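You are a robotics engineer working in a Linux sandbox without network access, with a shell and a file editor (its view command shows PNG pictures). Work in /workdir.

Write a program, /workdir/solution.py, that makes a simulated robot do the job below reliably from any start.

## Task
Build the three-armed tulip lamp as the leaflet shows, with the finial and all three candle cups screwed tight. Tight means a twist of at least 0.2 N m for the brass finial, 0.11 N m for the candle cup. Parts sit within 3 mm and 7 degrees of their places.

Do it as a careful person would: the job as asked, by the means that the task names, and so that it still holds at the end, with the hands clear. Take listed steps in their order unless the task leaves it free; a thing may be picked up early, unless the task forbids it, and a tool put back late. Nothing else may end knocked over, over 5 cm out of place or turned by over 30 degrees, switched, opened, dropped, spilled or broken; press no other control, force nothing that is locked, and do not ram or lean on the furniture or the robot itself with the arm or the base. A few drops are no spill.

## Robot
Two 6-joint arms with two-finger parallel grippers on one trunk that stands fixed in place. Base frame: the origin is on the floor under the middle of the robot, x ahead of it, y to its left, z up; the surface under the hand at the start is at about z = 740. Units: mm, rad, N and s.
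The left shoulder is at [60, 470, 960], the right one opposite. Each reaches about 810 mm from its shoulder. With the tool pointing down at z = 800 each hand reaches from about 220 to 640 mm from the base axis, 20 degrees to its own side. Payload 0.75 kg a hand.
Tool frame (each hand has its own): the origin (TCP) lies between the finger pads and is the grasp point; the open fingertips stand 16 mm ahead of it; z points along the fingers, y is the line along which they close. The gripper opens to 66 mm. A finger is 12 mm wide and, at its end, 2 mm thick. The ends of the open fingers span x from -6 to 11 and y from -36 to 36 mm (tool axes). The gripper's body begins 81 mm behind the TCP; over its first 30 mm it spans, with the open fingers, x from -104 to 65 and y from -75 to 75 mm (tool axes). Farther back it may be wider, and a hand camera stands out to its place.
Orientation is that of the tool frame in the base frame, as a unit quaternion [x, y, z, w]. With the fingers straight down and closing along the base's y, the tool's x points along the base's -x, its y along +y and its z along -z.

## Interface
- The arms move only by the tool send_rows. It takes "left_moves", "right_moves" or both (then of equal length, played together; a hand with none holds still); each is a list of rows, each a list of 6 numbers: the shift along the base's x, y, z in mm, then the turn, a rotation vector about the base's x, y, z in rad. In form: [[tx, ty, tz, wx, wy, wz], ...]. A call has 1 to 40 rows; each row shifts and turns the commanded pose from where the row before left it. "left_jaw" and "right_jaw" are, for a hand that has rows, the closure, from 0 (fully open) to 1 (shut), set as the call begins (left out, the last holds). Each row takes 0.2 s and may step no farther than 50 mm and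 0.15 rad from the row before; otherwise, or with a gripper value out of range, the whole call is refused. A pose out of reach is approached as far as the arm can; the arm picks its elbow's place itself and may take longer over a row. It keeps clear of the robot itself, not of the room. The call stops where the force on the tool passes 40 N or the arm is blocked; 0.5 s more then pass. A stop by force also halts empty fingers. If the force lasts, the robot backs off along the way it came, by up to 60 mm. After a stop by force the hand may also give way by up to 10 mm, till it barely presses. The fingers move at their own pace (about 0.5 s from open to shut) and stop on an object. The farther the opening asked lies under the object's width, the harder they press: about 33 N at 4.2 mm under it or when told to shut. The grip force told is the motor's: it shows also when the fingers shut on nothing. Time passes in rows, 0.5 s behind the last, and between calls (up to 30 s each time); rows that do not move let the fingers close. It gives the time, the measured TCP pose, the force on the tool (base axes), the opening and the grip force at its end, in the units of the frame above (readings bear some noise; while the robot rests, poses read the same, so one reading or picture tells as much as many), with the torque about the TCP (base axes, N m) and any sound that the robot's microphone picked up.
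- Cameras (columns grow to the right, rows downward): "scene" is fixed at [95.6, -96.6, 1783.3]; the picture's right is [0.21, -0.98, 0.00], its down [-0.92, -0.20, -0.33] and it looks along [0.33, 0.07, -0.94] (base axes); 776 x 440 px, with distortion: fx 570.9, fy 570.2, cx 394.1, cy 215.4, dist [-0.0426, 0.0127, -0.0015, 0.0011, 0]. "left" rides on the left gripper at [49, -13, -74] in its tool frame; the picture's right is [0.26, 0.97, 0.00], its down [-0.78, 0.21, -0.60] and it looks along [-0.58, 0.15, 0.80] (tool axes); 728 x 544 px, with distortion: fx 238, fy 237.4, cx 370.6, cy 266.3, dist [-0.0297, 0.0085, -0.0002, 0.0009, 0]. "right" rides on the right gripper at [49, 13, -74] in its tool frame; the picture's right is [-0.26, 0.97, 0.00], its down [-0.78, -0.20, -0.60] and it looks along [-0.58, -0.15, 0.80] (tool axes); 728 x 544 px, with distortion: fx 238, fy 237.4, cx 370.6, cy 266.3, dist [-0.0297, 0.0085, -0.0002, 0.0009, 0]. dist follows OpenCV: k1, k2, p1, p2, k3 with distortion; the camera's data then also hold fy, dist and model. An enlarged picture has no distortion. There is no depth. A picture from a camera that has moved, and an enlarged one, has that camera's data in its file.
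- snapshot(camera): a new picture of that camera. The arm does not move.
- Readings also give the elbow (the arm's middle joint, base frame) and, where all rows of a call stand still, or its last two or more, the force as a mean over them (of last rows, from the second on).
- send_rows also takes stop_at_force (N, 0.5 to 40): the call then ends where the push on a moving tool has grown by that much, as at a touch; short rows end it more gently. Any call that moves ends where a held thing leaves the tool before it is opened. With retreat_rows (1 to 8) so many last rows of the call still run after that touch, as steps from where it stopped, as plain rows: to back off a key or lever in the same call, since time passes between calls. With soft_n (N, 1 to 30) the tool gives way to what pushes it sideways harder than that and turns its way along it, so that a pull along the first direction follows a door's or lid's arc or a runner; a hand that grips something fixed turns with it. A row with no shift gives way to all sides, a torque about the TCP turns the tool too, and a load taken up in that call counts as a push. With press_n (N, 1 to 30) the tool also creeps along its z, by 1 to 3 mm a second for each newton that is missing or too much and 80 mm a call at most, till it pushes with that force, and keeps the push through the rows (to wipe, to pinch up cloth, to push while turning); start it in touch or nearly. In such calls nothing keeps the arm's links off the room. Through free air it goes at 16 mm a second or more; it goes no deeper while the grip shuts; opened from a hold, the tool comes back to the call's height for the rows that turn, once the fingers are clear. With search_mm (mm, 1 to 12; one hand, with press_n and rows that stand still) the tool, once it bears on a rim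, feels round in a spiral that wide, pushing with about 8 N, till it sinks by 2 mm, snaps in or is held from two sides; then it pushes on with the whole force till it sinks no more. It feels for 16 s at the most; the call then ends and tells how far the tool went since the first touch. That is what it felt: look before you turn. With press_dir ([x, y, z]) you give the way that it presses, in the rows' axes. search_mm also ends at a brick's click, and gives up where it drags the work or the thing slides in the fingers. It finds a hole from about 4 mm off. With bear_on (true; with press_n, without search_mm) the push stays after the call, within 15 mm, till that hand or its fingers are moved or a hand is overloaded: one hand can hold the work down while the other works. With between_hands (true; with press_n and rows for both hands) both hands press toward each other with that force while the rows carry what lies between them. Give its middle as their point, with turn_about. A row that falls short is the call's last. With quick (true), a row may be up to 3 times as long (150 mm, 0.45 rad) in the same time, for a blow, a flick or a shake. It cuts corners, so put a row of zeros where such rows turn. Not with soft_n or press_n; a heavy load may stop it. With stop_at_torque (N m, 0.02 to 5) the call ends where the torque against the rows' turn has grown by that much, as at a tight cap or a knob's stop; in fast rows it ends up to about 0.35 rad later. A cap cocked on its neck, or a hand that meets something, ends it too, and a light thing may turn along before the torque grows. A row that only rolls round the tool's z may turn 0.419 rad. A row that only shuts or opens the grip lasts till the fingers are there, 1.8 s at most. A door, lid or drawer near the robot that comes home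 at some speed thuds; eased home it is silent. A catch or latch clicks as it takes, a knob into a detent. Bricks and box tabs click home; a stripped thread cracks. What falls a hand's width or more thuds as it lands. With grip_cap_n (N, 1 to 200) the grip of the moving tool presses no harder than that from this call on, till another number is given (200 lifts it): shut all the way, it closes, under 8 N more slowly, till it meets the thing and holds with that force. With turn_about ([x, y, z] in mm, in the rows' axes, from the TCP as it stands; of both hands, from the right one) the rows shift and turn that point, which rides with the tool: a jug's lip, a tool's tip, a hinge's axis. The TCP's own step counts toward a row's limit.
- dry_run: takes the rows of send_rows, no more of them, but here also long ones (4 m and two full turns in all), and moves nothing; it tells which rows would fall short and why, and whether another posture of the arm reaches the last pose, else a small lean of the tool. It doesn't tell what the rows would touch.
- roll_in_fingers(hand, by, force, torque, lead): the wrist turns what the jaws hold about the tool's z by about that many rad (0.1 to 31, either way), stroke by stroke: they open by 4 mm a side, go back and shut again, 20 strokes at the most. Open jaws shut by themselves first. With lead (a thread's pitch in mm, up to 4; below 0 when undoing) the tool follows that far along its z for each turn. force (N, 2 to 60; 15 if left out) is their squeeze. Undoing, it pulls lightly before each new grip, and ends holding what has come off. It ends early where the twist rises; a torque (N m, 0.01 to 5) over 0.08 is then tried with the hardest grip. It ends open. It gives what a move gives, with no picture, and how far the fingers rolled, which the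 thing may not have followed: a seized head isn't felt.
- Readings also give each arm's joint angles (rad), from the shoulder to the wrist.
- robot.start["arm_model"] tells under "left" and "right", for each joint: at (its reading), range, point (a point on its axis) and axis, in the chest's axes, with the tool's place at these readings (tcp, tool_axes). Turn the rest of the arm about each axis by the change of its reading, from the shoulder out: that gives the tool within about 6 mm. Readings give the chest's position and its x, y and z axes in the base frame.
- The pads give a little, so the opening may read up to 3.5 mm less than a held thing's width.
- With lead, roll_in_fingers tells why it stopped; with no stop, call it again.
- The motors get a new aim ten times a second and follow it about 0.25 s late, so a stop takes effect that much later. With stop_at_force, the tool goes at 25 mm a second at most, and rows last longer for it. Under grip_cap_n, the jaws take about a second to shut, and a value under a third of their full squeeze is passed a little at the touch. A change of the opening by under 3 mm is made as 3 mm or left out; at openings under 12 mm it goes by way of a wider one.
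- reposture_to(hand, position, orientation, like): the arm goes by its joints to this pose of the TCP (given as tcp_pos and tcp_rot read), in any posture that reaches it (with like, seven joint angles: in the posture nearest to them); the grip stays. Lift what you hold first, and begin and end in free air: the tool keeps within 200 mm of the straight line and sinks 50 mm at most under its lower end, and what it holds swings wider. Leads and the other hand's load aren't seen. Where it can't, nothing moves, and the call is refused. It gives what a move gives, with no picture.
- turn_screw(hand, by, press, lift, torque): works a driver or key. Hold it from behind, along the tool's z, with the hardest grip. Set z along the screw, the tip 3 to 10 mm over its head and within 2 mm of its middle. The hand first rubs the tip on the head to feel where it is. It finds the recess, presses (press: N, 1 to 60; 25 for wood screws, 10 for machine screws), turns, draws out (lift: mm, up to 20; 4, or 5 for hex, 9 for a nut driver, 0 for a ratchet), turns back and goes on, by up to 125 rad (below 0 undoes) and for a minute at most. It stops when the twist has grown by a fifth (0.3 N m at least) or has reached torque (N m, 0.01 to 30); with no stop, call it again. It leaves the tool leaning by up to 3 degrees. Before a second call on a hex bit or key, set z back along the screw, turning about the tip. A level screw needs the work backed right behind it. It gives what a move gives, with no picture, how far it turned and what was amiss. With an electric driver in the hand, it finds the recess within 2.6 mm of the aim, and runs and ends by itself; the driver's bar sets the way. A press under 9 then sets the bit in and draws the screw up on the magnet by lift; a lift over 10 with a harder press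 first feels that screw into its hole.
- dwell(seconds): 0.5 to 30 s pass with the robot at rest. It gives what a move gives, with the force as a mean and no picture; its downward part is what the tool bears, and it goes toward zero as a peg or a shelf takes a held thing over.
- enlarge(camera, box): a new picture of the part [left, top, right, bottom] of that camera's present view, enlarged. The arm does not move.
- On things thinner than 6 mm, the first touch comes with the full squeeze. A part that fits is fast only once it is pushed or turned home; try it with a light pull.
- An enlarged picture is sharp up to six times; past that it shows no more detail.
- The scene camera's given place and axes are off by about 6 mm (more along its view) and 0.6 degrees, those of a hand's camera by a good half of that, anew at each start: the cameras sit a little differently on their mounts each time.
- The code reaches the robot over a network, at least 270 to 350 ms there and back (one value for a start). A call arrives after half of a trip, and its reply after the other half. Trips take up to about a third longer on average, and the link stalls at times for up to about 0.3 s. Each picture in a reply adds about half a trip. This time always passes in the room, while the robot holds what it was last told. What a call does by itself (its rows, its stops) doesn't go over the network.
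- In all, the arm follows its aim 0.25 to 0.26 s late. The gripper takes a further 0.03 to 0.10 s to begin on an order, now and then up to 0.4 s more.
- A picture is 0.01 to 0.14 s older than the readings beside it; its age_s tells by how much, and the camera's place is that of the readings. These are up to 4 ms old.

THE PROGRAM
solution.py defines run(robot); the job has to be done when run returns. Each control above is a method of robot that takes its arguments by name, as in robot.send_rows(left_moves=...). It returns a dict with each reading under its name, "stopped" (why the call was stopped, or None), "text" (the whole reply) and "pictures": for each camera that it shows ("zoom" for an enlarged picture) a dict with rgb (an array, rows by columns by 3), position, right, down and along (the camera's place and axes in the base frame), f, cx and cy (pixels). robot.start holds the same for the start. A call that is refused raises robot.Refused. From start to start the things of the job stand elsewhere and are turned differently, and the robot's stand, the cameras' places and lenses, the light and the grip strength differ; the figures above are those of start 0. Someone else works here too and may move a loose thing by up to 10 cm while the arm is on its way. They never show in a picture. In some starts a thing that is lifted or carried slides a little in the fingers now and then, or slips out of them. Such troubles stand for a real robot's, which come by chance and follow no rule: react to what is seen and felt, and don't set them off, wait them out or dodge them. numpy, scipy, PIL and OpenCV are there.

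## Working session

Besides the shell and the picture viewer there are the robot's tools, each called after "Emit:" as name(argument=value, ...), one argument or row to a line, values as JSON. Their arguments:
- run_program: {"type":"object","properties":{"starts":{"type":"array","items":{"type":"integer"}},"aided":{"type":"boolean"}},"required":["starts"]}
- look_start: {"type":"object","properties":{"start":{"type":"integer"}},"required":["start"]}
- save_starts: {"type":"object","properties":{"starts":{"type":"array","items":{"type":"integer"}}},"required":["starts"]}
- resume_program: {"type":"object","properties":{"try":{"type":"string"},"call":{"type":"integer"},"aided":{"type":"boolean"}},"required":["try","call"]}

Start 0 reads:
t: 0.0
left_tcp_pos: [313.0, 166.6, 1053.0]
left_tcp_rot: [0.001, 1.0, 0.005, -0.004]
left_ft_force: [-0.2, 1.0, 1.2]
left_wrist_torque: [-0.01, 0.02, 0.01]
left_grip_width: 66.0
left_grip_force: 0.1
left_joint angles: [0.876, 0.129, 0.0, 1.433, 0.0, 1.593, 0.874]
left_elbow: [122.9, 394.9, 1249.8]
right_tcp_pos: [375.2, -183.4, 979.3]
right_tcp_rot: [-0.001, 1.0, -0.003, -0.004]
right_ft_force: [-0.2, 0.0, -1.2]
right_wrist_torque: [0.04, -0.03, -0.03]
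right_grip_width: 66.0
right_grip_force: 0.0
right_joint angles: [0.737, 0.255, 0.0, 1.503, 0.002, 1.393, 0.733]
right_elbow: [158.9, -380.0, 1235.0]
chest position: [0.1, -0.2, 960.2]
chest axes: [[1.0, -0.0002, 0.0], [0.0002, 1.0, 0.0], [0.0, 0.0, 1.0]]
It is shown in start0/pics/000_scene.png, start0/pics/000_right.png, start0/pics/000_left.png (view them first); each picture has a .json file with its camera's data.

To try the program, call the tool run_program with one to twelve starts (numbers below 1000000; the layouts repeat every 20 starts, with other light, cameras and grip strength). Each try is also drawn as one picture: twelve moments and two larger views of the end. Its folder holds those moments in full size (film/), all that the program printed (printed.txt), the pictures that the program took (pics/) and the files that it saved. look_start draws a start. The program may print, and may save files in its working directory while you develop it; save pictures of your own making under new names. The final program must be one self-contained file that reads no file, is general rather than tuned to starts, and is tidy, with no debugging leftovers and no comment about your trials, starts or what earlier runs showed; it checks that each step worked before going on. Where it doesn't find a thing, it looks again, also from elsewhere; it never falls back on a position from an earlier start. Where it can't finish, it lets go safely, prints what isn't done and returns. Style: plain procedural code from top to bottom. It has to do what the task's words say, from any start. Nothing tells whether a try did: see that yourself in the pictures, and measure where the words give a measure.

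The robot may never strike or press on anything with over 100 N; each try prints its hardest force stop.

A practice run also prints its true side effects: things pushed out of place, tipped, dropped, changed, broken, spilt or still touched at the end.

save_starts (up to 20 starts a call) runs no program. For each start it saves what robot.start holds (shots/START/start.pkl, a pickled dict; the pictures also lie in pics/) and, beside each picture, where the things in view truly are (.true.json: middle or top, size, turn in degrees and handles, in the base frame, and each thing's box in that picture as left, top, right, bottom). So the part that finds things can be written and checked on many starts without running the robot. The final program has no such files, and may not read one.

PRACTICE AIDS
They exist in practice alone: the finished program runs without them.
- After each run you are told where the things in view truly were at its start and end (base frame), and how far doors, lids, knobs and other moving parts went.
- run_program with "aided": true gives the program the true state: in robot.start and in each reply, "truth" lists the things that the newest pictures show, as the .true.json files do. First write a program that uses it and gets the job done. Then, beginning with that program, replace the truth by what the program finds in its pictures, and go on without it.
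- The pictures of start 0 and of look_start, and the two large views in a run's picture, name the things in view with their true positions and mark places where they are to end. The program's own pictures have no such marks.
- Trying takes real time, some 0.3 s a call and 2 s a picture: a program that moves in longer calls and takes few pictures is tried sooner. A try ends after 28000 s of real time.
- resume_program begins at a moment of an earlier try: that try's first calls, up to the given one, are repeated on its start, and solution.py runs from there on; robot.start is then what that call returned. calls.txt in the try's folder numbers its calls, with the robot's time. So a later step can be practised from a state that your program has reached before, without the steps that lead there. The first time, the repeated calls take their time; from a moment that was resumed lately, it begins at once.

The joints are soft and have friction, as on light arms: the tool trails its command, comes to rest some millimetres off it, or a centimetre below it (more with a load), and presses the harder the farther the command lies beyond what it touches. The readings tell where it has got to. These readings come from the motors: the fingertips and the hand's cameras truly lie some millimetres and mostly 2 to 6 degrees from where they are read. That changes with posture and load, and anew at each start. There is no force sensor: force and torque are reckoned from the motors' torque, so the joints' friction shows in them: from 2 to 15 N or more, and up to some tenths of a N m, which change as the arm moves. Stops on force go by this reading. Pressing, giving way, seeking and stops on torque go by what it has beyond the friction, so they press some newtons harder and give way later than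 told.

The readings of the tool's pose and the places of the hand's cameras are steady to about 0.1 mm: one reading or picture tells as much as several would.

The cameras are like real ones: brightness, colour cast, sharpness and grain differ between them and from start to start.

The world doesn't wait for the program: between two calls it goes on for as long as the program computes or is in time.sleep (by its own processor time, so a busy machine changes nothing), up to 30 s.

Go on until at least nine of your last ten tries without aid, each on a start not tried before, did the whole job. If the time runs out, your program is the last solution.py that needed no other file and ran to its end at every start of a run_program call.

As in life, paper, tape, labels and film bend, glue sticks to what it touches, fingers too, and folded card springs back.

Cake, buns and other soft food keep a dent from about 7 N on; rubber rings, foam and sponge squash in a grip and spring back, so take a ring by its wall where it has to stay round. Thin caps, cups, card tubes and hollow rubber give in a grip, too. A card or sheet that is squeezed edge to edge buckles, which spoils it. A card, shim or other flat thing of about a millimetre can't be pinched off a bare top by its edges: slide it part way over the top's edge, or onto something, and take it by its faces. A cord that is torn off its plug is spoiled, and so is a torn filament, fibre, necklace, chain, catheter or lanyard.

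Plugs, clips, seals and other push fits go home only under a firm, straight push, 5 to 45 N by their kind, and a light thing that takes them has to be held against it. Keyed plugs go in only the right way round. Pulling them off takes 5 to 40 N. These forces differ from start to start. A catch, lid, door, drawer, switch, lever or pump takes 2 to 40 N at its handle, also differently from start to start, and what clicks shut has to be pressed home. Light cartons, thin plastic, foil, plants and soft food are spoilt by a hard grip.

```bash
cd /workdir; ls -laR . | head -50; cat start0/pics/*.json; nproc; free -g; python3 -c "import cv2, scipy, numpy; print(cv2.__version__, scipy.__version__, numpy.__version__)"; python3 --version
```

```text
.:
total 16
drwxr-xr-x  4 agent agent 4096 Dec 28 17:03 .
drwxr-xr-x 22 root  root  4096 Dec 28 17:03 ..
drwxr-xr-x  2 agent agent 4096 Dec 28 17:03 pics
drwxr-xr-x  3 agent agent 4096 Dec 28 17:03 start0

./pics:
total 8
drwxr-xr-x 2 agent agent 4096 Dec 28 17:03 .
drwxr-xr-x 4 agent agent 4096 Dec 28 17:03 ..

./start0:
total 12
drwxr-xr-x 3 agent agent 4096 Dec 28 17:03 .
drwxr-xr-x 4 agent agent 4096 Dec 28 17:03 ..
drwxr-xr-x 2 agent agent 4096 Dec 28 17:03 pics

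./start0/pics:
total 1552
drwxr-xr-x 2 agent agent   4096 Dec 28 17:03 .
drwxr-xr-x 3 agent agent   4096 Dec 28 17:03 ..
-rw-r--r-- 1 agent agent    273 Jan  1  1970 000_left.json
-rw-r--r-- 1 agent agent 614262 Jan  1  1970 000_left.png
-rw-r--r-- 1 agent agent    277 Jan  1  1970 000_right.json
-rw-r--r-- 1 agent agent 521365 Jan  1  1970 000_right.png
-rw-r--r-- 1 agent agent    274 Jan  1  1970 000_scene.json
-rw-r--r-- 1 agent agent 429132 Jan  1  1970 000_scene.png
{"position": [264.5, 153.4, 1126.1], "right": [-0.2553, 0.9668, 0.012], "down": [0.7804, 0.1987, 0.5929], "along": [0.5708, 0.1607, -0.8052], "f": 238.0, "cx": 370.6, "cy": 266.3, "fy": 237.4, "dist": [-0.0297, 0.0085, -0.0002, 0.0009, 0], "model": "radial", "age_s": 0.05}{"position": [327.2, -170.5, 1052.5], "right": [0.2527, 0.9675, -0.0079], "down": [0.7816, -0.1995, 0.591], "along": [0.5702, -0.1555, -0.8066], "f": 238.0, "cx": 370.6, "cy": 266.3, "fy": 237.4, "dist": [-0.0297, 0.0085, -0.0002, 0.0009, 0], "model": "radial", "age_s": 0.046}{"position": [95.6, -96.6, 1783.3], "right": [0.2104, -0.9776, 0.0], "down": [-0.9217, -0.1984, -0.3332], "along": [0.3257, 0.0701, -0.9429], "f": 570.9, "cx": 394.1, "cy": 215.4, "fy": 570.2, "dist": [-0.0426, 0.0127, -0.0015, 0.0011, 0], "model": "radial", "age_s": 0.035}2
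               total        used        free      shared  buff/cache   available
Mem:               3           0           3           0           0           3
Swap:              0           0           0
4.12.0 1.16.1 2.3.5
Python 3.13.15
```

View /workdir/start0/pics/000_scene.png

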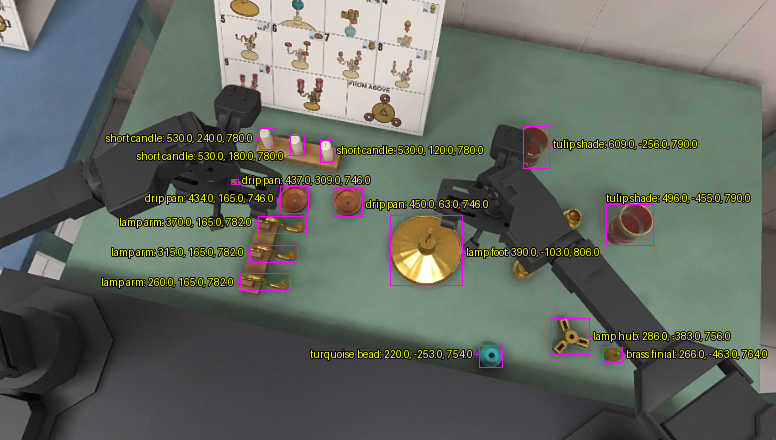

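View /workdir/start0/pics/000_right.png

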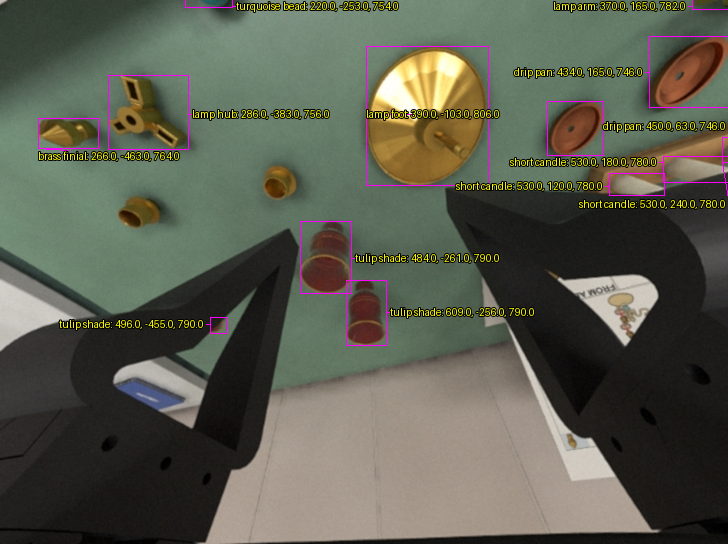

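View /workdir/start0/pics/000_left.png

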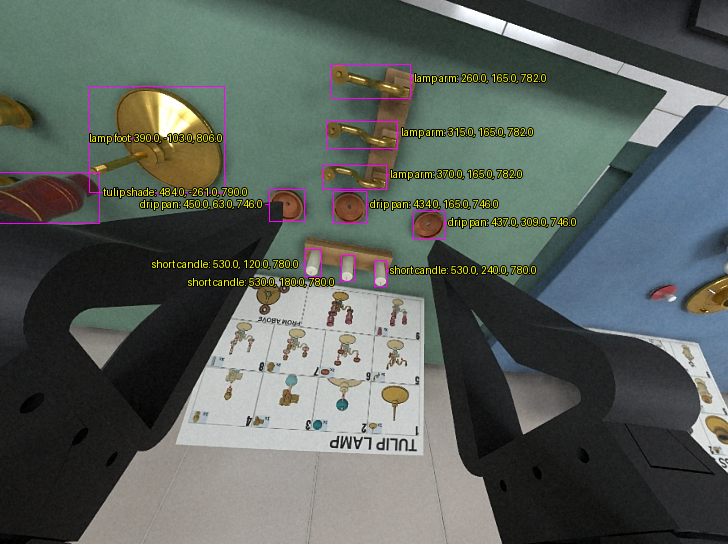

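Emit:
save_starts(
  starts=[0,1,2,3,4,5,6,7,8,9,10,11,12,13,14,15,16,17,18,19],
)

```text
shots/0: start.pkl, pics/000_scene.true.json, pics/000_right.true.json, pics/000_left.true.json
shots/1: start.pkl, pics/000_scene.true.json, pics/000_right.true.json, pics/000_left.true.json
shots/2: start.pkl, pics/000_scene.true.json, pics/000_right.true.json, pics/000_left.true.json
shots/3: start.pkl, pics/000_scene.true.json, pics/000_right.true.json, pics/000_left.true.json
shots/4: start.pkl, pics/000_scene.true.json, pics/000_right.true.json, pics/000_left.true.json
shots/5: start.pkl, pics/000_scene.true.json, pics/000_right.true.json, pics/000_left.true.json
shots/6: start.pkl, pics/000_scene.true.json, pics/000_right.true.json, pics/000_left.true.json
shots/7: start.pkl, pics/000_scene.true.json, pics/000_right.true.json, pics/000_left.true.json
shots/8: start.pkl, pics/000_scene.true.json, pics/000_right.true.json, pics/000_left.true.json
shots/9: start.pkl, pics/000_scene.true.json, pics/000_right.true.json, pics/000_left.true.json
shots/10: start.pkl, pics/000_scene.true.json, pics/000_right.true.json, pics/000_left.true.json
shots/11: start.pkl, pics/000_scene.true.json, pics/000_right.true.json, pics/000_left.true.json
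shots/12: start.pkl, pics/000_scene.true.json, pics/000_right.true.json, pics/000_left.true.json
shots/13: start.pkl, pics/000_scene.true.json, pics/000_right.true.json, pics/000_left.true.json
shots/14: start.pkl, pics/000_scene.true.json, pics/000_right.true.json, pics/000_left.true.json
shots/15: start.pkl, pics/000_scene.true.json, pics/000_right.true.json, pics/000_left.true.json
shots/16: start.pkl, pics/000_scene.true.json, pics/000_right.true.json, pics/000_left.true.json
shots/17: start.pkl, pics/000_scene.true.json, pics/000_right.true.json, pics/000_left.true.json
shots/18: start.pkl, pics/000_scene.true.json, pics/000_right.true.json, pics/000_left.true.json
shots/19: start.pkl, pics/000_scene.true.json, pics/000_right.true.json, pics/000_left.true.json
```

Emit:
look_start(
  start=1,
)

```text
t: 0.0
left_tcp_pos: [326.3, 137.5, 1004.5]
left_tcp_rot: [0.002, 1.0, 0.003, -0.004]
left_ft_force: [-0.5, -0.5, -0.6]
left_wrist_torque: [-0.03, -0.05, -0.01]
left_grip_width: 66.0
left_grip_force: 0.0
left_joint angles: [0.894, 0.243, 0.0, 1.436, 0.003, 1.473, 0.89]
left_elbow: [140.9, 369.0, 1236.9]
right_tcp_pos: [366.6, -201.8, 1024.5]
right_tcp_rot: [0.003, 1.0, -0.004, -0.003]
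right_ft_force: [-0.6, -1.4, 0.4]
right_wrist_torque: [-0.01, 0.0, 0.03]
right_grip_width: 66.0
right_grip_force: 0.0
right_joint angles: [0.719, 0.173, 0.0, 1.468, 0.0, 1.511, 0.724]
right_elbow: [143.0, -397.0, 1245.1]
chest position: [0.0, 0.1, 959.8]
chest axes: [[1.0, -0.0002, 0.0], [0.0002, 1.0, 0.0], [0.0, 0.0, 1.0]]
pictures: runs/002_start1/pics/000_scene.png, runs/002_start1/pics/000_right.png, runs/002_start1/pics/000_left.png
```

```bash
cd /workdir; ls shots/0 shots/0/pics; cat shots/0/pics/000_scene.true.json; echo; python3 -c "
import pickle
d=pickle.load(open('shots/0/start.pkl','rb'))
for k,v in d.items():
    if k=='pictures':
        for c,p in v.items(): print(c,{a:(b if a!='rgb' else b.shape) for a,b in p.items()})
    else: print(k,repr(v))
"
```

```text
shots/0:
pics
start.pkl

shots/0/pics:
000_left.json
000_left.png
000_left.true.json
000_right.json
000_right.png
000_right.true.json
000_scene.json
000_scene.png
000_scene.true.json
{"time_s": 0.0, "things": [{"name": "lamp foot", "centre": [390.0, -103.0, 806.0], "size": [136.0, 136.0, 132.0], "yaw": -58.0, "tilt": 0, "foot_top_z": [740.0, 872.0], "box": [390, 215, 462, 285]}, {"name": "turquoise bead", "centre": [220.0, -253.0, 754.0], "size": [38.0, 38.0, 28.0], "yaw": -97.0, "tilt": 0, "foot_top_z": [740.0, 768.0], "box": [479, 345, 502, 367]}, {"name": "lamp hub", "centre": [286.0, -383.0, 756.0], "size": [67.0, 58.0, 32.0], "yaw": -64.0, "tilt": 0, "foot_top_z": [740.0, 772.0], "box": [551, 318, 589, 354]}, {"name": "lamp arm", "centre": [260.0, 165.0, 782.0], "size": [90.0, 18.0, 53.0], "yaw": -90.0, "tilt": 1, "foot_top_z": [756.0, 809.0], "box": [240, 273, 289, 290]}, {"name": "drip pan", "centre": [450.0, 63.0, 746.0], "size": [54.0, 54.0, 12.0], "yaw": -98.0, "tilt": 0, "foot_top_z": [740.0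, 752.0], "box": [333, 188, 362, 216]}, {"name": "short candle", "centre": [530.0, 240.0, 780.0], "size": [20.0, 20.0, 70.0], "yaw": -90.0, "tilt": 0, "foot_top_z": [745.0, 815.0], "box": [259, 128, 275, 149]}, {"name": "tulip shade", "centre": [609.0, -256.0, 790.0], "size": [59.0, 59.0, 100.0], "yaw": -112.0, "tilt": 0, "foot_top_z": [740.0, 840.0], "box": [523, 126, 549, 168]}, {"name": "lamp arm", "centre": [315.0, 165.0, 782.0], "size": [90.0, 18.0, 53.0], "yaw": -90.0, "tilt": 1, "foot_top_z": [756.0, 809.0], "box": [250, 245, 297, 262]}, {"name": "drip pan", "centre": [434.0, 165.0, 746.0], "size": [54.0, 54.0, 12.0], "yaw": -91.0, "tilt": 0, "foot_top_z": [740.0, 752.0], "box": [280, 186, 308, 213]}, {"name": "short candle", "centre": [530.0, 180.0, 780.0], "size": [20.0, 20.0, 70.0], "yaw": -90.0, "tilt": 0, "foot_top_z": [745.0, 815.0], "box": [290, 135, 304, 155]}, {"name": "tulip shade", "centre": [484.0, -261.0, 790.0], "size": [59.0, 59.0, 100.0], "yaw": -59.0, "tilt": 0, "foot_top_z": [740.0, 840.0]}, {"name": "lamp arm", "centre": [370.0, 165.0, 782.0], "size": [90.0, 18.0, 53.0], "yaw": -90.0, "tilt": 1, "foot_top_z": [756.0, 809.0], "box": [258, 216, 306, 233]}, {"name": "drip pan", "centre": [437.0, 309.0, 746.0], "size": [54.0, 54.0, 12.0], "yaw": -114.0, "tilt": 0, "foot_top_z": [740.0, 752.0], "box": [231, 179, 238, 184]}, {"name": "short candle", "centre": [530.0, 120.0, 780.0], "size": [20.0, 20.0, 70.0], "yaw": -90.0, "tilt": 0, "foot_top_z": [745.0, 815.0], "box": [320, 140, 333, 162]}, {"name": "tulip shade", "centre": [496.0, -455.0, 790.0], "size": [59.0, 59.0, 100.0], "yaw": -88.0, "tilt": 0, "foot_top_z": [740.0, 840.0], "box": [606, 204, 653, 245]}, {"name": "brass finial", "centre": [266.0, -463.0, 764.0], "size": [25.0, 25.0, 48.0], "yaw":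 -77.0, "tilt": 0, "foot_top_z": [740.0, 788.0], "box": [603, 347, 622, 362]}]}
stopped None
text 't: 0.0\nleft_tcp_pos: [313.0, 166.6, 1053.0]\nleft_tcp_rot: [0.001, 1.0, 0.005, -0.004]\nleft_ft_force: [-0.2, 1.0, 1.2]\nleft_wrist_torque: [-0.01, 0.02, 0.01]\nleft_grip_width: 66.0\nleft_grip_force: 0.1\nleft_joint angles: [0.876, 0.129, 0.0, 1.433, 0.0, 1.593, 0.874]\nleft_elbow: [122.9, 394.9, 1249.8]\nright_tcp_pos: [375.2, -183.4, 979.3]\nright_tcp_rot: [-0.001, 1.0, -0.003, -0.004]\nright_ft_force: [-0.2, 0.0, -1.2]\nright_wrist_torque: [0.04, -0.03, -0.03]\nright_grip_width: 66.0\nright_grip_force: 0.0\nright_joint angles: [0.737, 0.255, 0.0, 1.503, 0.002, 1.393, 0.733]\nright_elbow: [158.9, -380.0, 1235.0]\nchest position: [0.1, -0.2, 960.2]\nchest axes: [[1.0, -0.0002, 0.0], [0.0002, 1.0, 0.0], [0.0, 0.0, 1.0]]'
t 0.0
left_tcp_pos [313.0, 166.6, 1053.0]
left_tcp_rot [0.001, 1.0, 0.005, -0.004]
left_ft_force [-0.2, 1.0, 1.2]
left_wrist_torque [-0.01, 0.02, 0.01]
left_grip_width 66.0
left_grip_force 0.1
left_joint angles [0.876, 0.129, 0.0, 1.433, 0.0, 1.593, 0.874]
left_elbow [122.9, 394.9, 1249.8]
right_tcp_pos [375.2, -183.4, 979.3]
right_tcp_rot [-0.001, 1.0, -0.003, -0.004]
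right_ft_force [-0.2, 0.0, -1.2]
right_wrist_torque [0.04, -0.03, -0.03]
right_grip_width 66.0
right_grip_force 0.0
right_joint angles [0.737, 0.255, 0.0, 1.503, 0.002, 1.393, 0.733]
right_elbow [158.9, -380.0, 1235.0]
chest position [0.1, -0.2, 960.2]
chest axes [[1.0, -0.0002, 0.0], [0.0002, 1.0, 0.0], [0.0, 0.0, 1.0]]
scene {'position': array([  95.6,  -96.6, 1783.3]), 'right': array([ 0.2104, -0.9776,  0.    ]), 'down': array([-0.9217, -0.1984, -0.3332]), 'along': array([ 0.3257,  0.0701, -0.9429]), 'f': 570.9, 'cx': 394.1, 'cy': 215.4, 'fy': 570.2, 'dist': array([-0.0426,  0.0127, -0.0015,  0.0011,  0.    ]), 'model': 'radial', 'age_s': 0.035, 'rgb': (440, 776, 3)}
right {'position': array([ 327.2, -170.5, 1052.5]), 'right': array([ 0.2527,  0.9675, -0.0079]), 'down': array([ 0.7816, -0.1995,  0.591 ]), 'along': array([ 0.5702, -0.1555, -0.8066]), 'f': 238.0, 'cx': 370.6, 'cy': 266.3, 'fy': 237.4, 'dist': array([-0.0297,  0.0085, -0.0002,  0.0009,  0.    ]), 'model': 'radial', 'age_s': 0.046, 'rgb': (544, 728, 3)}
left {'position': array([ 264.5,  153.4, 1126.1]), 'right': array([-0.2553,  0.9668,  0.012 ]), 'down': array([0.7804, 0.1987, 0.5929]), 'along': array([ 0.5708,  0.1607, -0.8052]), 'f': 238.0, 'cx': 370.6, 'cy': 266.3, 'fy': 237.4, 'dist': array([-0.0297,  0.0085, -0.0002,  0.0009,  0.    ]), 'model': 'radial', 'age_s': 0.05, 'rgb': (544, 728, 3)}
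arm_model {'left': {'at': [0.87616, 0.12863, 0.0, 1.43257, -0.0007, 1.59383, 0.87424], 'range': [[-3.05433, 3.05433], [-1.81514, 1.22173], [0.0, 0.0], [0.03491, 3.10669], [-3.05433, 3.05433], [-1.8326, 2.19911], [-3.05433, 3.05433]], 'point': [[60.0, 470.0, -48.0], [60.0, 470.0, 0.0], [60.0, 470.0, 0.0], [122.4, 395.1, 289.9], [250.5, 241.4, 291.8], [314.5, 164.6, 292.8], [313.6, 165.7, 188.0]], 'axis': [[0.0, 0.0, -1.0], [0.7683, 0.6401, 0.0], [0.0, 0.0, 0.0], [0.7683, 0.6401, 0.0], [-0.6401, 0.7682, -0.0096], [0.7682, 0.6402, 0.0007], [0.008, -0.0108, 0.9999]], 'slides': [False, False, False, False, False, False, False], 'tcp': [312.9, 166.7, 93.0], 'tool_axes': [[-1.0, 0.001, 0.0073], [0.0011, 0.9999, 0.0108], [-0.0073, 0.0108, -0.9999]]}, 'right': {'at': [0.73705, 0.25569, 0.0, 1.50343, 0.00192, 1.3933, 0.73304], 'range': [[-3.05433, 3.05433], [-1.81514, 1.22173], [0.0, 0.0], [0.03491, 3.10669], [-3.05433, 3.05433], [-1.8326, 2.19911], [-3.05433, 3.05433]], 'point': [[60.0, -470.0, -48.1], [60.0, -470.0, 0.0], [60.0, -470.0, 0.0], [158.8, -380.3, 275.2], [304.3, -248.3, 237.8], [377.1, -182.2, 219.1], [376.1, -182.8, 114.3]], 'axis': [[0.0, 0.0, 1.0], [-0.6721, 0.7405, 0.0], [0.0, 0.0, 0.0], [-0.6721, 0.7405, 0.0], [0.7274, 0.6602, -0.1871], [-0.6718, 0.7407, 0.0019], [-0.0092, -0.0057, -0.9999]], 'slides': [False, False, False, False, False, False, False], 'tcp': [375.3, -183.4, 19.3], 'tool_axes': [[-1.0, -0.0027, 0.0084], [-0.0028, 1.0, -0.0057], [-0.0084, -0.0057, -0.9999]]}}
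```

View /workdir/runs/002_start1/pics/000_scene.png

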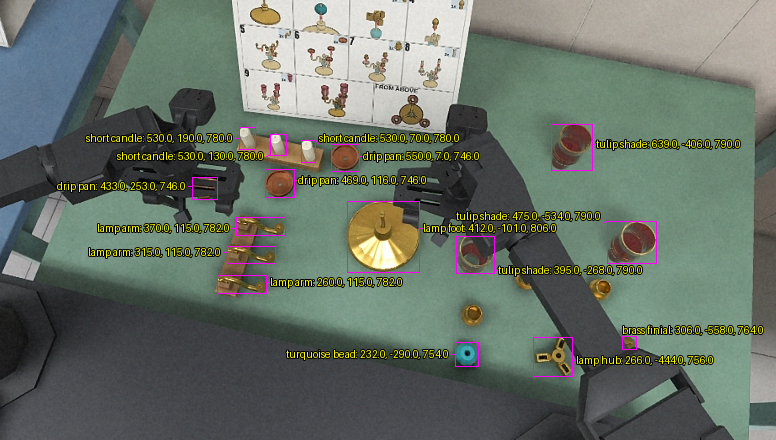

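```bash
cd /workdir; mkdir -p v; cat > show_layouts.py <<'E'
import json,pickle,numpy as np,cv2
for s in range(20):
    T={}
    for c in ['scene','left','right']:
        for t in json.load(open(f'shots/{s}/pics/000_{c}.true.json'))['things']:
            T[(t['name'],tuple(t['centre']))]=t
    print('==',s)
    names={}
    for k,t in T.items(): names.setdefault(k[0],[]).append((t['centre'][0],t['centre'][1],t['centre'][2],t['yaw'],tuple(t['size'])))
    for n,l in names.items(): print('  ',n,[tuple(int(v) for v in x[:4]) for x in l],set(x[4] for x in l))
ims=[pickle.load(open(f'shots/{s}/start.pkl','rb'))['pictures']['scene']['rgb'] for s in range(20)]
print([i.shape for i in ims])
for k in range(0,20,6):
    l=ims[k:k+6]
    while len(l)<6: l.append(np.zeros_like(l[0]))
    cv2.imwrite(f'v/lay{k}.png',np.vstack([np.hstack(l[i:i+2]) for i in (0,2,4)])[...,::-1])
E
python3 show_layouts.py
```

```text
== 0
   lamp foot [(390, -103, 806, -58)] {(136.0, 136.0, 132.0)}
   turquoise bead [(220, -253, 754, -97)] {(38.0, 38.0, 28.0)}
   lamp hub [(286, -383, 756, -64)] {(67.0, 58.0, 32.0)}
   lamp arm [(260, 165, 782, -90), (315, 165, 782, -90), (370, 165, 782, -90)] {(90.0, 18.0, 53.0)}
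   drip pan [(450, 63, 746, -98), (434, 165, 746, -91), (437, 309, 746, -114)] {(54.0, 54.0, 12.0)}
   short candle [(530, 240, 780, -90), (530, 180, 780, -90), (530, 120, 780, -90)] {(20.0, 20.0, 70.0)}
   tulip shade [(609, -256, 790, -112), (484, -261, 790, -59), (496, -455, 790, -88)] {(59.0, 59.0, 100.0)}
   brass finial [(266, -463, 764, -77)] {(25.0, 25.0, 48.0)}
== 1
   lamp foot [(412, -101, 806, -109)] {(136.0, 136.0, 132.0)}
   turquoise bead [(232, -290, 754, -123)] {(38.0, 38.0, 28.0)}
   lamp hub [(266, -444, 756, -103)] {(67.0, 58.0, 32.0)}
   lamp arm [(260, 115, 782, -90), (315, 115, 782, -90), (370, 115, 782, -90)] {(90.0, 18.0, 53.0)}
   drip pan [(550, 7, 746, -88), (469, 116, 746, -64), (433, 253, 746, -118)] {(54.0, 54.0, 12.0)}
   short candle [(530, 190, 780, -90), (530, 130, 780, -90), (530, 70, 780, -90)] {(20.0, 20.0, 70.0)}
   tulip shade [(395, -268, 790, -59), (639, -406, 790, -52), (475, -534, 790, -79)] {(59.0, 59.0, 100.0)}
   brass finial [(306, -558, 764, -114)] {(25.0, 25.0, 48.0)}
== 2
   lamp foot [(405, -134, 806, -118)] {(136.0, 136.0, 132.0)}
   turquoise bead [(230, -205, 754, -97)] {(38.0, 38.0, 28.0)}
   lamp hub [(309, -391, 756, -101)] {(67.0, 58.0, 32.0)}
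   lamp arm [(260, 165, 782, -90), (315, 165, 782, -90), (370, 165, 782, -90)] {(90.0, 18.0, 53.0)}
   drip pan [(364, 25, 746, -56), (439, 166, 746, -97), (361, 293, 746, -73)] {(54.0, 54.0, 12.0)}
   short candle [(530, 240, 780, -90), (530, 180, 780, -90), (530, 120, 780, -90)] {(20.0, 20.0, 70.0)}
   tulip shade [(552, -152, 790, -81), (584, -309, 790, -71), (463, -369, 790, -96)] {(59.0, 59.0, 100.0)}
   brass finial [(284, -497, 764, -59)] {(25.0, 25.0, 48.0)}
== 3
   lamp foot [(381, -58, 806, -75)] {(136.0, 136.0, 132.0)}
   turquoise bead [(233, -209, 754, -115)] {(38.0, 38.0, 28.0)}
   lamp hub [(260, -403, 756, -77)] {(67.0, 58.0, 32.0)}
   lamp arm [(210, 165, 782, -90), (265, 165, 782, -90), (320, 165, 782, -90)] {(90.0, 18.0, 53.0)}
   drip pan [(413, 111, 746, -85), (414, 196, 746, -97), (356, 311, 746, -97)] {(54.0, 54.0, 12.0)}
   short candle [(480, 240, 780, -90), (480, 180, 780, -90), (480, 120, 780, -90)] {(20.0, 20.0, 70.0)}
   tulip shade [(524, -257, 790, -114), (557, -366, 790, -60), (441, -461, 790, -90)] {(59.0, 59.0, 100.0)}
   brass finial [(211, -473, 764, -98)] {(25.0, 25.0, 48.0)}
== 4
   lamp foot [(393, -78, 806, -67)] {(136.0, 136.0, 132.0)}
   turquoise bead [(235, -187, 754, -51)] {(38.0, 38.0, 28.0)}
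   lamp hub [(288, -400, 756, -88)] {(67.0, 58.0, 32.0)}
   lamp arm [(260, 165, 782, -90), (315, 165, 782, -90), (370, 165, 782, -90)] {(90.0, 18.0, 53.0)}
   drip pan [(329, 63, 746, -119), (448, 87, 746, -116), (344, 304, 746, -81)] {(54.0, 54.0, 12.0)}
   short candle [(530, 240, 780, -90), (530, 180, 780, -90), (530, 120, 780, -90)] {(20.0, 20.0, 70.0)}
   tulip shade [(538, -231, 790, -101), (493, -323, 790, -95), (627, -404, 790, -105)] {(59.0, 59.0, 100.0)}
   brass finial [(260, -513, 764, -82)] {(25.0, 25.0, 48.0)}
== 5
   lamp foot [(450, -154, 806, -101)] {(136.0, 136.0, 132.0)}
   turquoise bead [(239, -290, 754, -66)] {(38.0, 38.0, 28.0)}
   lamp hub [(285, -448, 756, -98)] {(67.0, 58.0, 32.0)}
   lamp arm [(260, 115, 782, -90), (315, 115, 782, -90), (370, 115, 782, -90)] {(90.0, 18.0, 53.0)}
   drip pan [(465, 16, 746, -115), (467, 140, 746, -103), (473, 259, 746, -92)] {(54.0, 54.0, 12.0)}
   short candle [(530, 190, 780, -90), (530, 130, 780, -90), (530, 70, 780, -90)] {(20.0, 20.0, 70.0)}
   tulip shade [(544, -287, 790, -85), (468, -378, 790, -103), (595, -418, 790, -105)] {(59.0, 59.0, 100.0)}
   brass finial [(361, -584, 764, -63)] {(25.0, 25.0, 48.0)}
== 6
   lamp foot [(405, -175, 806, -92)] {(136.0, 136.0, 132.0)}
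   turquoise bead [(272, -323, 754, -71)] {(38.0, 38.0, 28.0)}
   lamp hub [(265, -487, 756, -107)] {(67.0, 58.0, 32.0)}
   lamp arm [(210, 65, 782, -90), (265, 65, 782, -90), (320, 65, 782, -90)] {(90.0, 18.0, 53.0)}
   drip pan [(366, -47, 746, -107), (392, 77, 746, -96), (325, 175, 746, -98)] {(54.0, 54.0, 12.0)}
   short candle [(480, 140, 780, -90), (480, 80, 780, -90), (480, 20, 780, -90)] {(20.0, 20.0, 70.0)}
   tulip shade [(519, -369, 790, -85), (432, -442, 790, -103), (577, -550, 790, -69)] {(59.0, 59.0, 100.0)}
   brass finial [(260, -569, 764, -60)] {(25.0, 25.0, 48.0)}
== 7
   lamp foot [(397, -104, 806, -119)] {(136.0, 136.0, 132.0)}
   turquoise bead [(270, -321, 754, -111)] {(38.0, 38.0, 28.0)}
   lamp hub [(260, -422, 756, -72)] {(67.0, 58.0, 32.0)}
   lamp arm [(260, 115, 782, -90), (315, 115, 782, -90), (370, 115, 782, -90)] {(90.0, 18.0, 53.0)}
   drip pan [(432, 47, 746, -105), (452, 126, 746, -86), (348, 242, 746, -59)] {(54.0, 54.0, 12.0)}
   short candle [(530, 190, 780, -90), (530, 130, 780, -90), (530, 70, 780, -90)] {(20.0, 20.0, 70.0)}
   tulip shade [(490, -296, 790, -126), (486, -402, 790, -112), (612, -487, 790, -98)] {(59.0, 59.0, 100.0)}
   brass finial [(337, -476, 764, -99)] {(25.0, 25.0, 48.0)}
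== 8
   lamp foot [(396, -92, 806, -89)] {(136.0, 136.0, 132.0)}
   turquoise bead [(228, -167, 754, -64)] {(38.0, 38.0, 28.0)}
   lamp hub [(251, -384, 756, -75)] {(67.0, 58.0, 32.0)}
   lamp arm [(210, 165, 782, -90), (265, 165, 782, -90), (320, 165, 782, -90)] {(90.0, 18.0, 53.0)}
   drip pan [(532, -15, 746, -91), (400, 203, 746, -85), (410, 299, 746, -72)] {(54.0, 54.0, 12.0)}
   short candle [(480, 240, 780, -90), (480, 180, 780, -90), (480, 120, 780, -90)] {(20.0, 20.0, 70.0)}
   tulip shade [(561, -222, 790, -82), (511, -377, 790, -122), (459, -480, 790, -72)] {(59.0, 59.0, 100.0)}
   brass finial [(324, -541, 764, -61)] {(25.0, 25.0, 48.0)}
== 9
   lamp foot [(417, -79, 806, -87)] {(136.0, 136.0, 132.0)}
   turquoise bead [(261, -274, 754, -58)] {(38.0, 38.0, 28.0)}
   lamp hub [(227, -383, 756, -124)] {(67.0, 58.0, 32.0)}
   lamp arm [(210, 165, 782, -90), (265, 165, 782, -90), (320, 165, 782, -90)] {(90.0, 18.0, 53.0)}
   drip pan [(269, 45, 746, -113), (420, 163, 746, -92), (292, 314, 746, -84)] {(54.0, 54.0, 12.0)}
   short candle [(480, 240, 780, -90), (480, 180, 780, -90), (480, 120, 780, -90)] {(20.0, 20.0, 70.0)}
   tulip shade [(526, -273, 790, -118), (423, -320, 790, -108), (414, -496, 790, -97)] {(59.0, 59.0, 100.0)}
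   brass finial [(281, -461, 764, -105)] {(25.0, 25.0, 48.0)}
== 10
   lamp foot [(382, -139, 806, -118)] {(136.0, 136.0, 132.0)}
   turquoise bead [(316, -281, 754, -65)] {(38.0, 38.0, 28.0)}
   lamp hub [(251, -440, 756, -84)] {(67.0, 58.0, 32.0)}
   lamp arm [(260, 115, 782, -90), (315, 115, 782, -90), (370, 115, 782, -90)] {(90.0, 18.0, 53.0)}
   drip pan [(452, -5, 746, -90), (468, 86, 746, -71), (350, 217, 746, -97)] {(54.0, 54.0, 12.0)}
   short candle [(530, 190, 780, -90), (530, 130, 780, -90), (530, 70, 780, -90)] {(20.0, 20.0, 70.0)}
   tulip shade [(545, -278, 790, -61), (606, -416, 790, -76), (528, -500, 790, -88)] {(59.0, 59.0, 100.0)}
   brass finial [(292, -547, 764, -107)] {(25.0, 25.0, 48.0)}
== 11
   lamp foot [(373, -105, 806, -83)] {(136.0, 136.0, 132.0)}
   turquoise bead [(213, -245, 754, -71)] {(38.0, 38.0, 28.0)}
   lamp hub [(236, -377, 756, -116)] {(67.0, 58.0, 32.0)}
   lamp arm [(210, 165, 782, -90), (265, 165, 782, -90), (320, 165, 782, -90)] {(90.0, 18.0, 53.0)}
   drip pan [(448, 27, 746, -121), (402, 113, 746, -86), (363, 293, 746, -90)] {(54.0, 54.0, 12.0)}
   short candle [(480, 240, 780, -90), (480, 180, 780, -90), (480, 120, 780, -90)] {(20.0, 20.0, 70.0)}
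   tulip shade [(502, -212, 790, -85), (453, -323, 790, -54), (508, -422, 790, -126)] {(59.0, 59.0, 100.0)}
   brass finial [(304, -518, 764, -83)] {(25.0, 25.0, 48.0)}
== 12
   lamp foot [(368, -105, 806, -111)] {(136.0, 136.0, 132.0)}
   turquoise bead [(256, -315, 754, -78)] {(38.0, 38.0, 28.0)}
   lamp hub [(258, -397, 756, -112)] {(67.0, 58.0, 32.0)}
   lamp arm [(210, 165, 782, -90), (265, 165, 782, -90), (320, 165, 782, -90)] {(90.0, 18.0, 53.0)}
   drip pan [(305, 37, 746, -66), (413, 154, 746, -118), (333, 279, 746, -116)] {(54.0, 54.0, 12.0)}
   short candle [(480, 240, 780, -90), (480, 180, 780, -90), (480, 120, 780, -90)] {(20.0, 20.0, 70.0)}
   tulip shade [(561, -254, 790, -118), (498, -381, 790, -97), (484, -513, 790, -114)] {(59.0, 59.0, 100.0)}
   brass finial [(242, -488, 764, -88)] {(25.0, 25.0, 48.0)}
== 13
   lamp foot [(413, -98, 806, -85)] {(136.0, 136.0, 132.0)}
   turquoise bead [(339, -270, 754, -57)] {(38.0, 38.0, 28.0)}
   lamp hub [(292, -422, 756, -96)] {(67.0, 58.0, 32.0)}
   lamp arm [(260, 115, 782, -90), (315, 115, 782, -90), (370, 115, 782, -90)] {(90.0, 18.0, 53.0)}
   drip pan [(467, 37, 746, -88), (438, 111, 746, -93), (441, 221, 746, -91)] {(54.0, 54.0, 12.0)}
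   short candle [(530, 190, 780, -90), (530, 130, 780, -90), (530, 70, 780, -90)] {(20.0, 20.0, 70.0)}
   tulip shade [(458, -242, 790, -77), (610, -326, 790, -114), (597, -501, 790, -123)] {(59.0, 59.0, 100.0)}
   brass finial [(224, -412, 764, -57)] {(25.0, 25.0, 48.0)}
== 14
   lamp foot [(442, -123, 806, -63)] {(136.0, 136.0, 132.0)}
   turquoise bead [(311, -342, 754, -81)] {(38.0, 38.0, 28.0)}
   lamp hub [(295, -430, 756, -77)] {(67.0, 58.0, 32.0)}
   lamp arm [(260, 115, 782, -90), (315, 115, 782, -90), (370, 115, 782, -90)] {(90.0, 18.0, 53.0)}
   drip pan [(459, 41, 746, -76), (470, 141, 746, -104), (405, 266, 746, -119)] {(54.0, 54.0, 12.0)}
   short candle [(530, 190, 780, -90), (530, 130, 780, -90), (530, 70, 780, -90)] {(20.0, 20.0, 70.0)}
   tulip shade [(541, -295, 790, -55), (534, -404, 790, -56), (530, -501, 790, -98)] {(59.0, 59.0, 100.0)}
   brass finial [(262, -521, 764, -108)] {(25.0, 25.0, 48.0)}
== 15
   lamp foot [(432, -69, 806, -68)] {(136.0, 136.0, 132.0)}
   turquoise bead [(334, -276, 754, -97)] {(38.0, 38.0, 28.0)}
   lamp hub [(235, -387, 756, -85)] {(67.0, 58.0, 32.0)}
   lamp arm [(260, 165, 782, -90), (315, 165, 782, -90), (370, 165, 782, -90)] {(90.0, 18.0, 53.0)}
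   drip pan [(424, 107, 746, -88), (435, 183, 746, -103), (488, 302, 746, -71)] {(54.0, 54.0, 12.0)}
   short candle [(530, 240, 780, -90), (530, 180, 780, -90), (530, 120, 780, -90)] {(20.0, 20.0, 70.0)}
   tulip shade [(626, -245, 790, -114), (479, -310, 790, -112), (536, -452, 790, -89)] {(59.0, 59.0, 100.0)}
   brass finial [(280, -464, 764, -57)] {(25.0, 25.0, 48.0)}
== 16
   lamp foot [(434, -94, 806, -122)] {(136.0, 136.0, 132.0)}
   turquoise bead [(329, -321, 754, -95)] {(38.0, 38.0, 28.0)}
   lamp hub [(240, -394, 756, -104)] {(67.0, 58.0, 32.0)}
   lamp arm [(260, 165, 782, -90), (315, 165, 782, -90), (370, 165, 782, -90)] {(90.0, 18.0, 53.0)}
   drip pan [(449, 80, 746, -110), (458, 189, 746, -68), (383, 316, 746, -118)] {(54.0, 54.0, 12.0)}
   short candle [(530, 240, 780, -90), (530, 180, 780, -90), (530, 120, 780, -90)] {(20.0, 20.0, 70.0)}
   tulip shade [(537, -277, 790, -94), (621, -374, 790, -77), (499, -481, 790, -70)] {(59.0, 59.0, 100.0)}
   brass finial [(302, -486, 764, -111)] {(25.0, 25.0, 48.0)}
== 17
   lamp foot [(429, -45, 806, -74)] {(136.0, 136.0, 132.0)}
   turquoise bead [(403, -214, 754, -62)] {(38.0, 38.0, 28.0)}
   lamp hub [(331, -361, 756, -89)] {(67.0, 58.0, 32.0)}
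   lamp arm [(260, 165, 782, -90), (315, 165, 782, -90), (370, 165, 782, -90)] {(90.0, 18.0, 53.0)}
   drip pan [(468, 101, 746, -81), (469, 183, 746, -94), (492, 317, 746, -55)] {(54.0, 54.0, 12.0)}
   short candle [(530, 240, 780, -90), (530, 180, 780, -90), (530, 120, 780, -90)] {(20.0, 20.0, 70.0)}
   tulip shade [(525, -215, 790, -109), (493, -345, 790, -95), (583, -354, 790, -78)] {(59.0, 59.0, 100.0)}
   brass finial [(228, -395, 764, -70)] {(25.0, 25.0, 48.0)}
== 18
   lamp foot [(438, -73, 806, -114)] {(136.0, 136.0, 132.0)}
   turquoise bead [(232, -253, 754, -67)] {(38.0, 38.0, 28.0)}
   lamp hub [(316, -390, 756, -110)] {(67.0, 58.0, 32.0)}
   lamp arm [(260, 165, 782, -90), (315, 165, 782, -90), (370, 165, 782, -90)] {(90.0, 18.0, 53.0)}
   drip pan [(434, 70, 746, -99), (462, 188, 746, -106), (427, 272, 746, -70)] {(54.0, 54.0, 12.0)}
   short candle [(530, 240, 780, -90), (530, 180, 780, -90), (530, 120, 780, -90)] {(20.0, 20.0, 70.0)}
   tulip shade [(506, -253, 790, -70), (566, -355, 790, -83), (548, -485, 790, -57)] {(59.0, 59.0, 100.0)}
   brass finial [(217, -373, 764, -92)] {(25.0, 25.0, 48.0)}
== 19
   lamp foot [(394, -140, 806, -69)] {(136.0, 136.0, 132.0)}
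   turquoise bead [(324, -330, 754, -99)] {(38.0, 38.0, 28.0)}
   lamp hub [(232, -415, 756, -88)] {(67.0, 58.0, 32.0)}
   lamp arm [(260, 115, 782, -90), (315, 115, 782, -90), (370, 115, 782, -90)] {(90.0, 18.0, 53.0)}
   drip pan [(443, 13, 746, -53), (471, 142, 746, -106), (447, 262, 746, -64)] {(54.0, 54.0, 12.0)}
   short candle [(530, 190, 780, -90), (530, 130, 780, -90), (530, 70, 780, -90)] {(20.0, 20.0, 70.0)}
   tulip shade [(594, -235, 790, -100), (475, -405, 790, -63), (557, -547, 790, -98)] {(59.0, 59.0, 100.0)}
   brass finial [(342, -432, 764, -75)] {(25.0, 25.0, 48.0)}
[(440, 776, 3), (440, 776, 3), (440, 776, 3), (440, 776, 3), (440, 776, 3), (440, 776, 3), (440, 776, 3), (440, 776, 3), (440, 776, 3), (440, 776, 3), (440, 776, 3), (440, 776, 3), (440, 776, 3), (440, 776, 3), (440, 776, 3), (440, 776, 3), (440, 776, 3), (440, 776, 3), (440, 776, 3), (440, 776, 3)]
```

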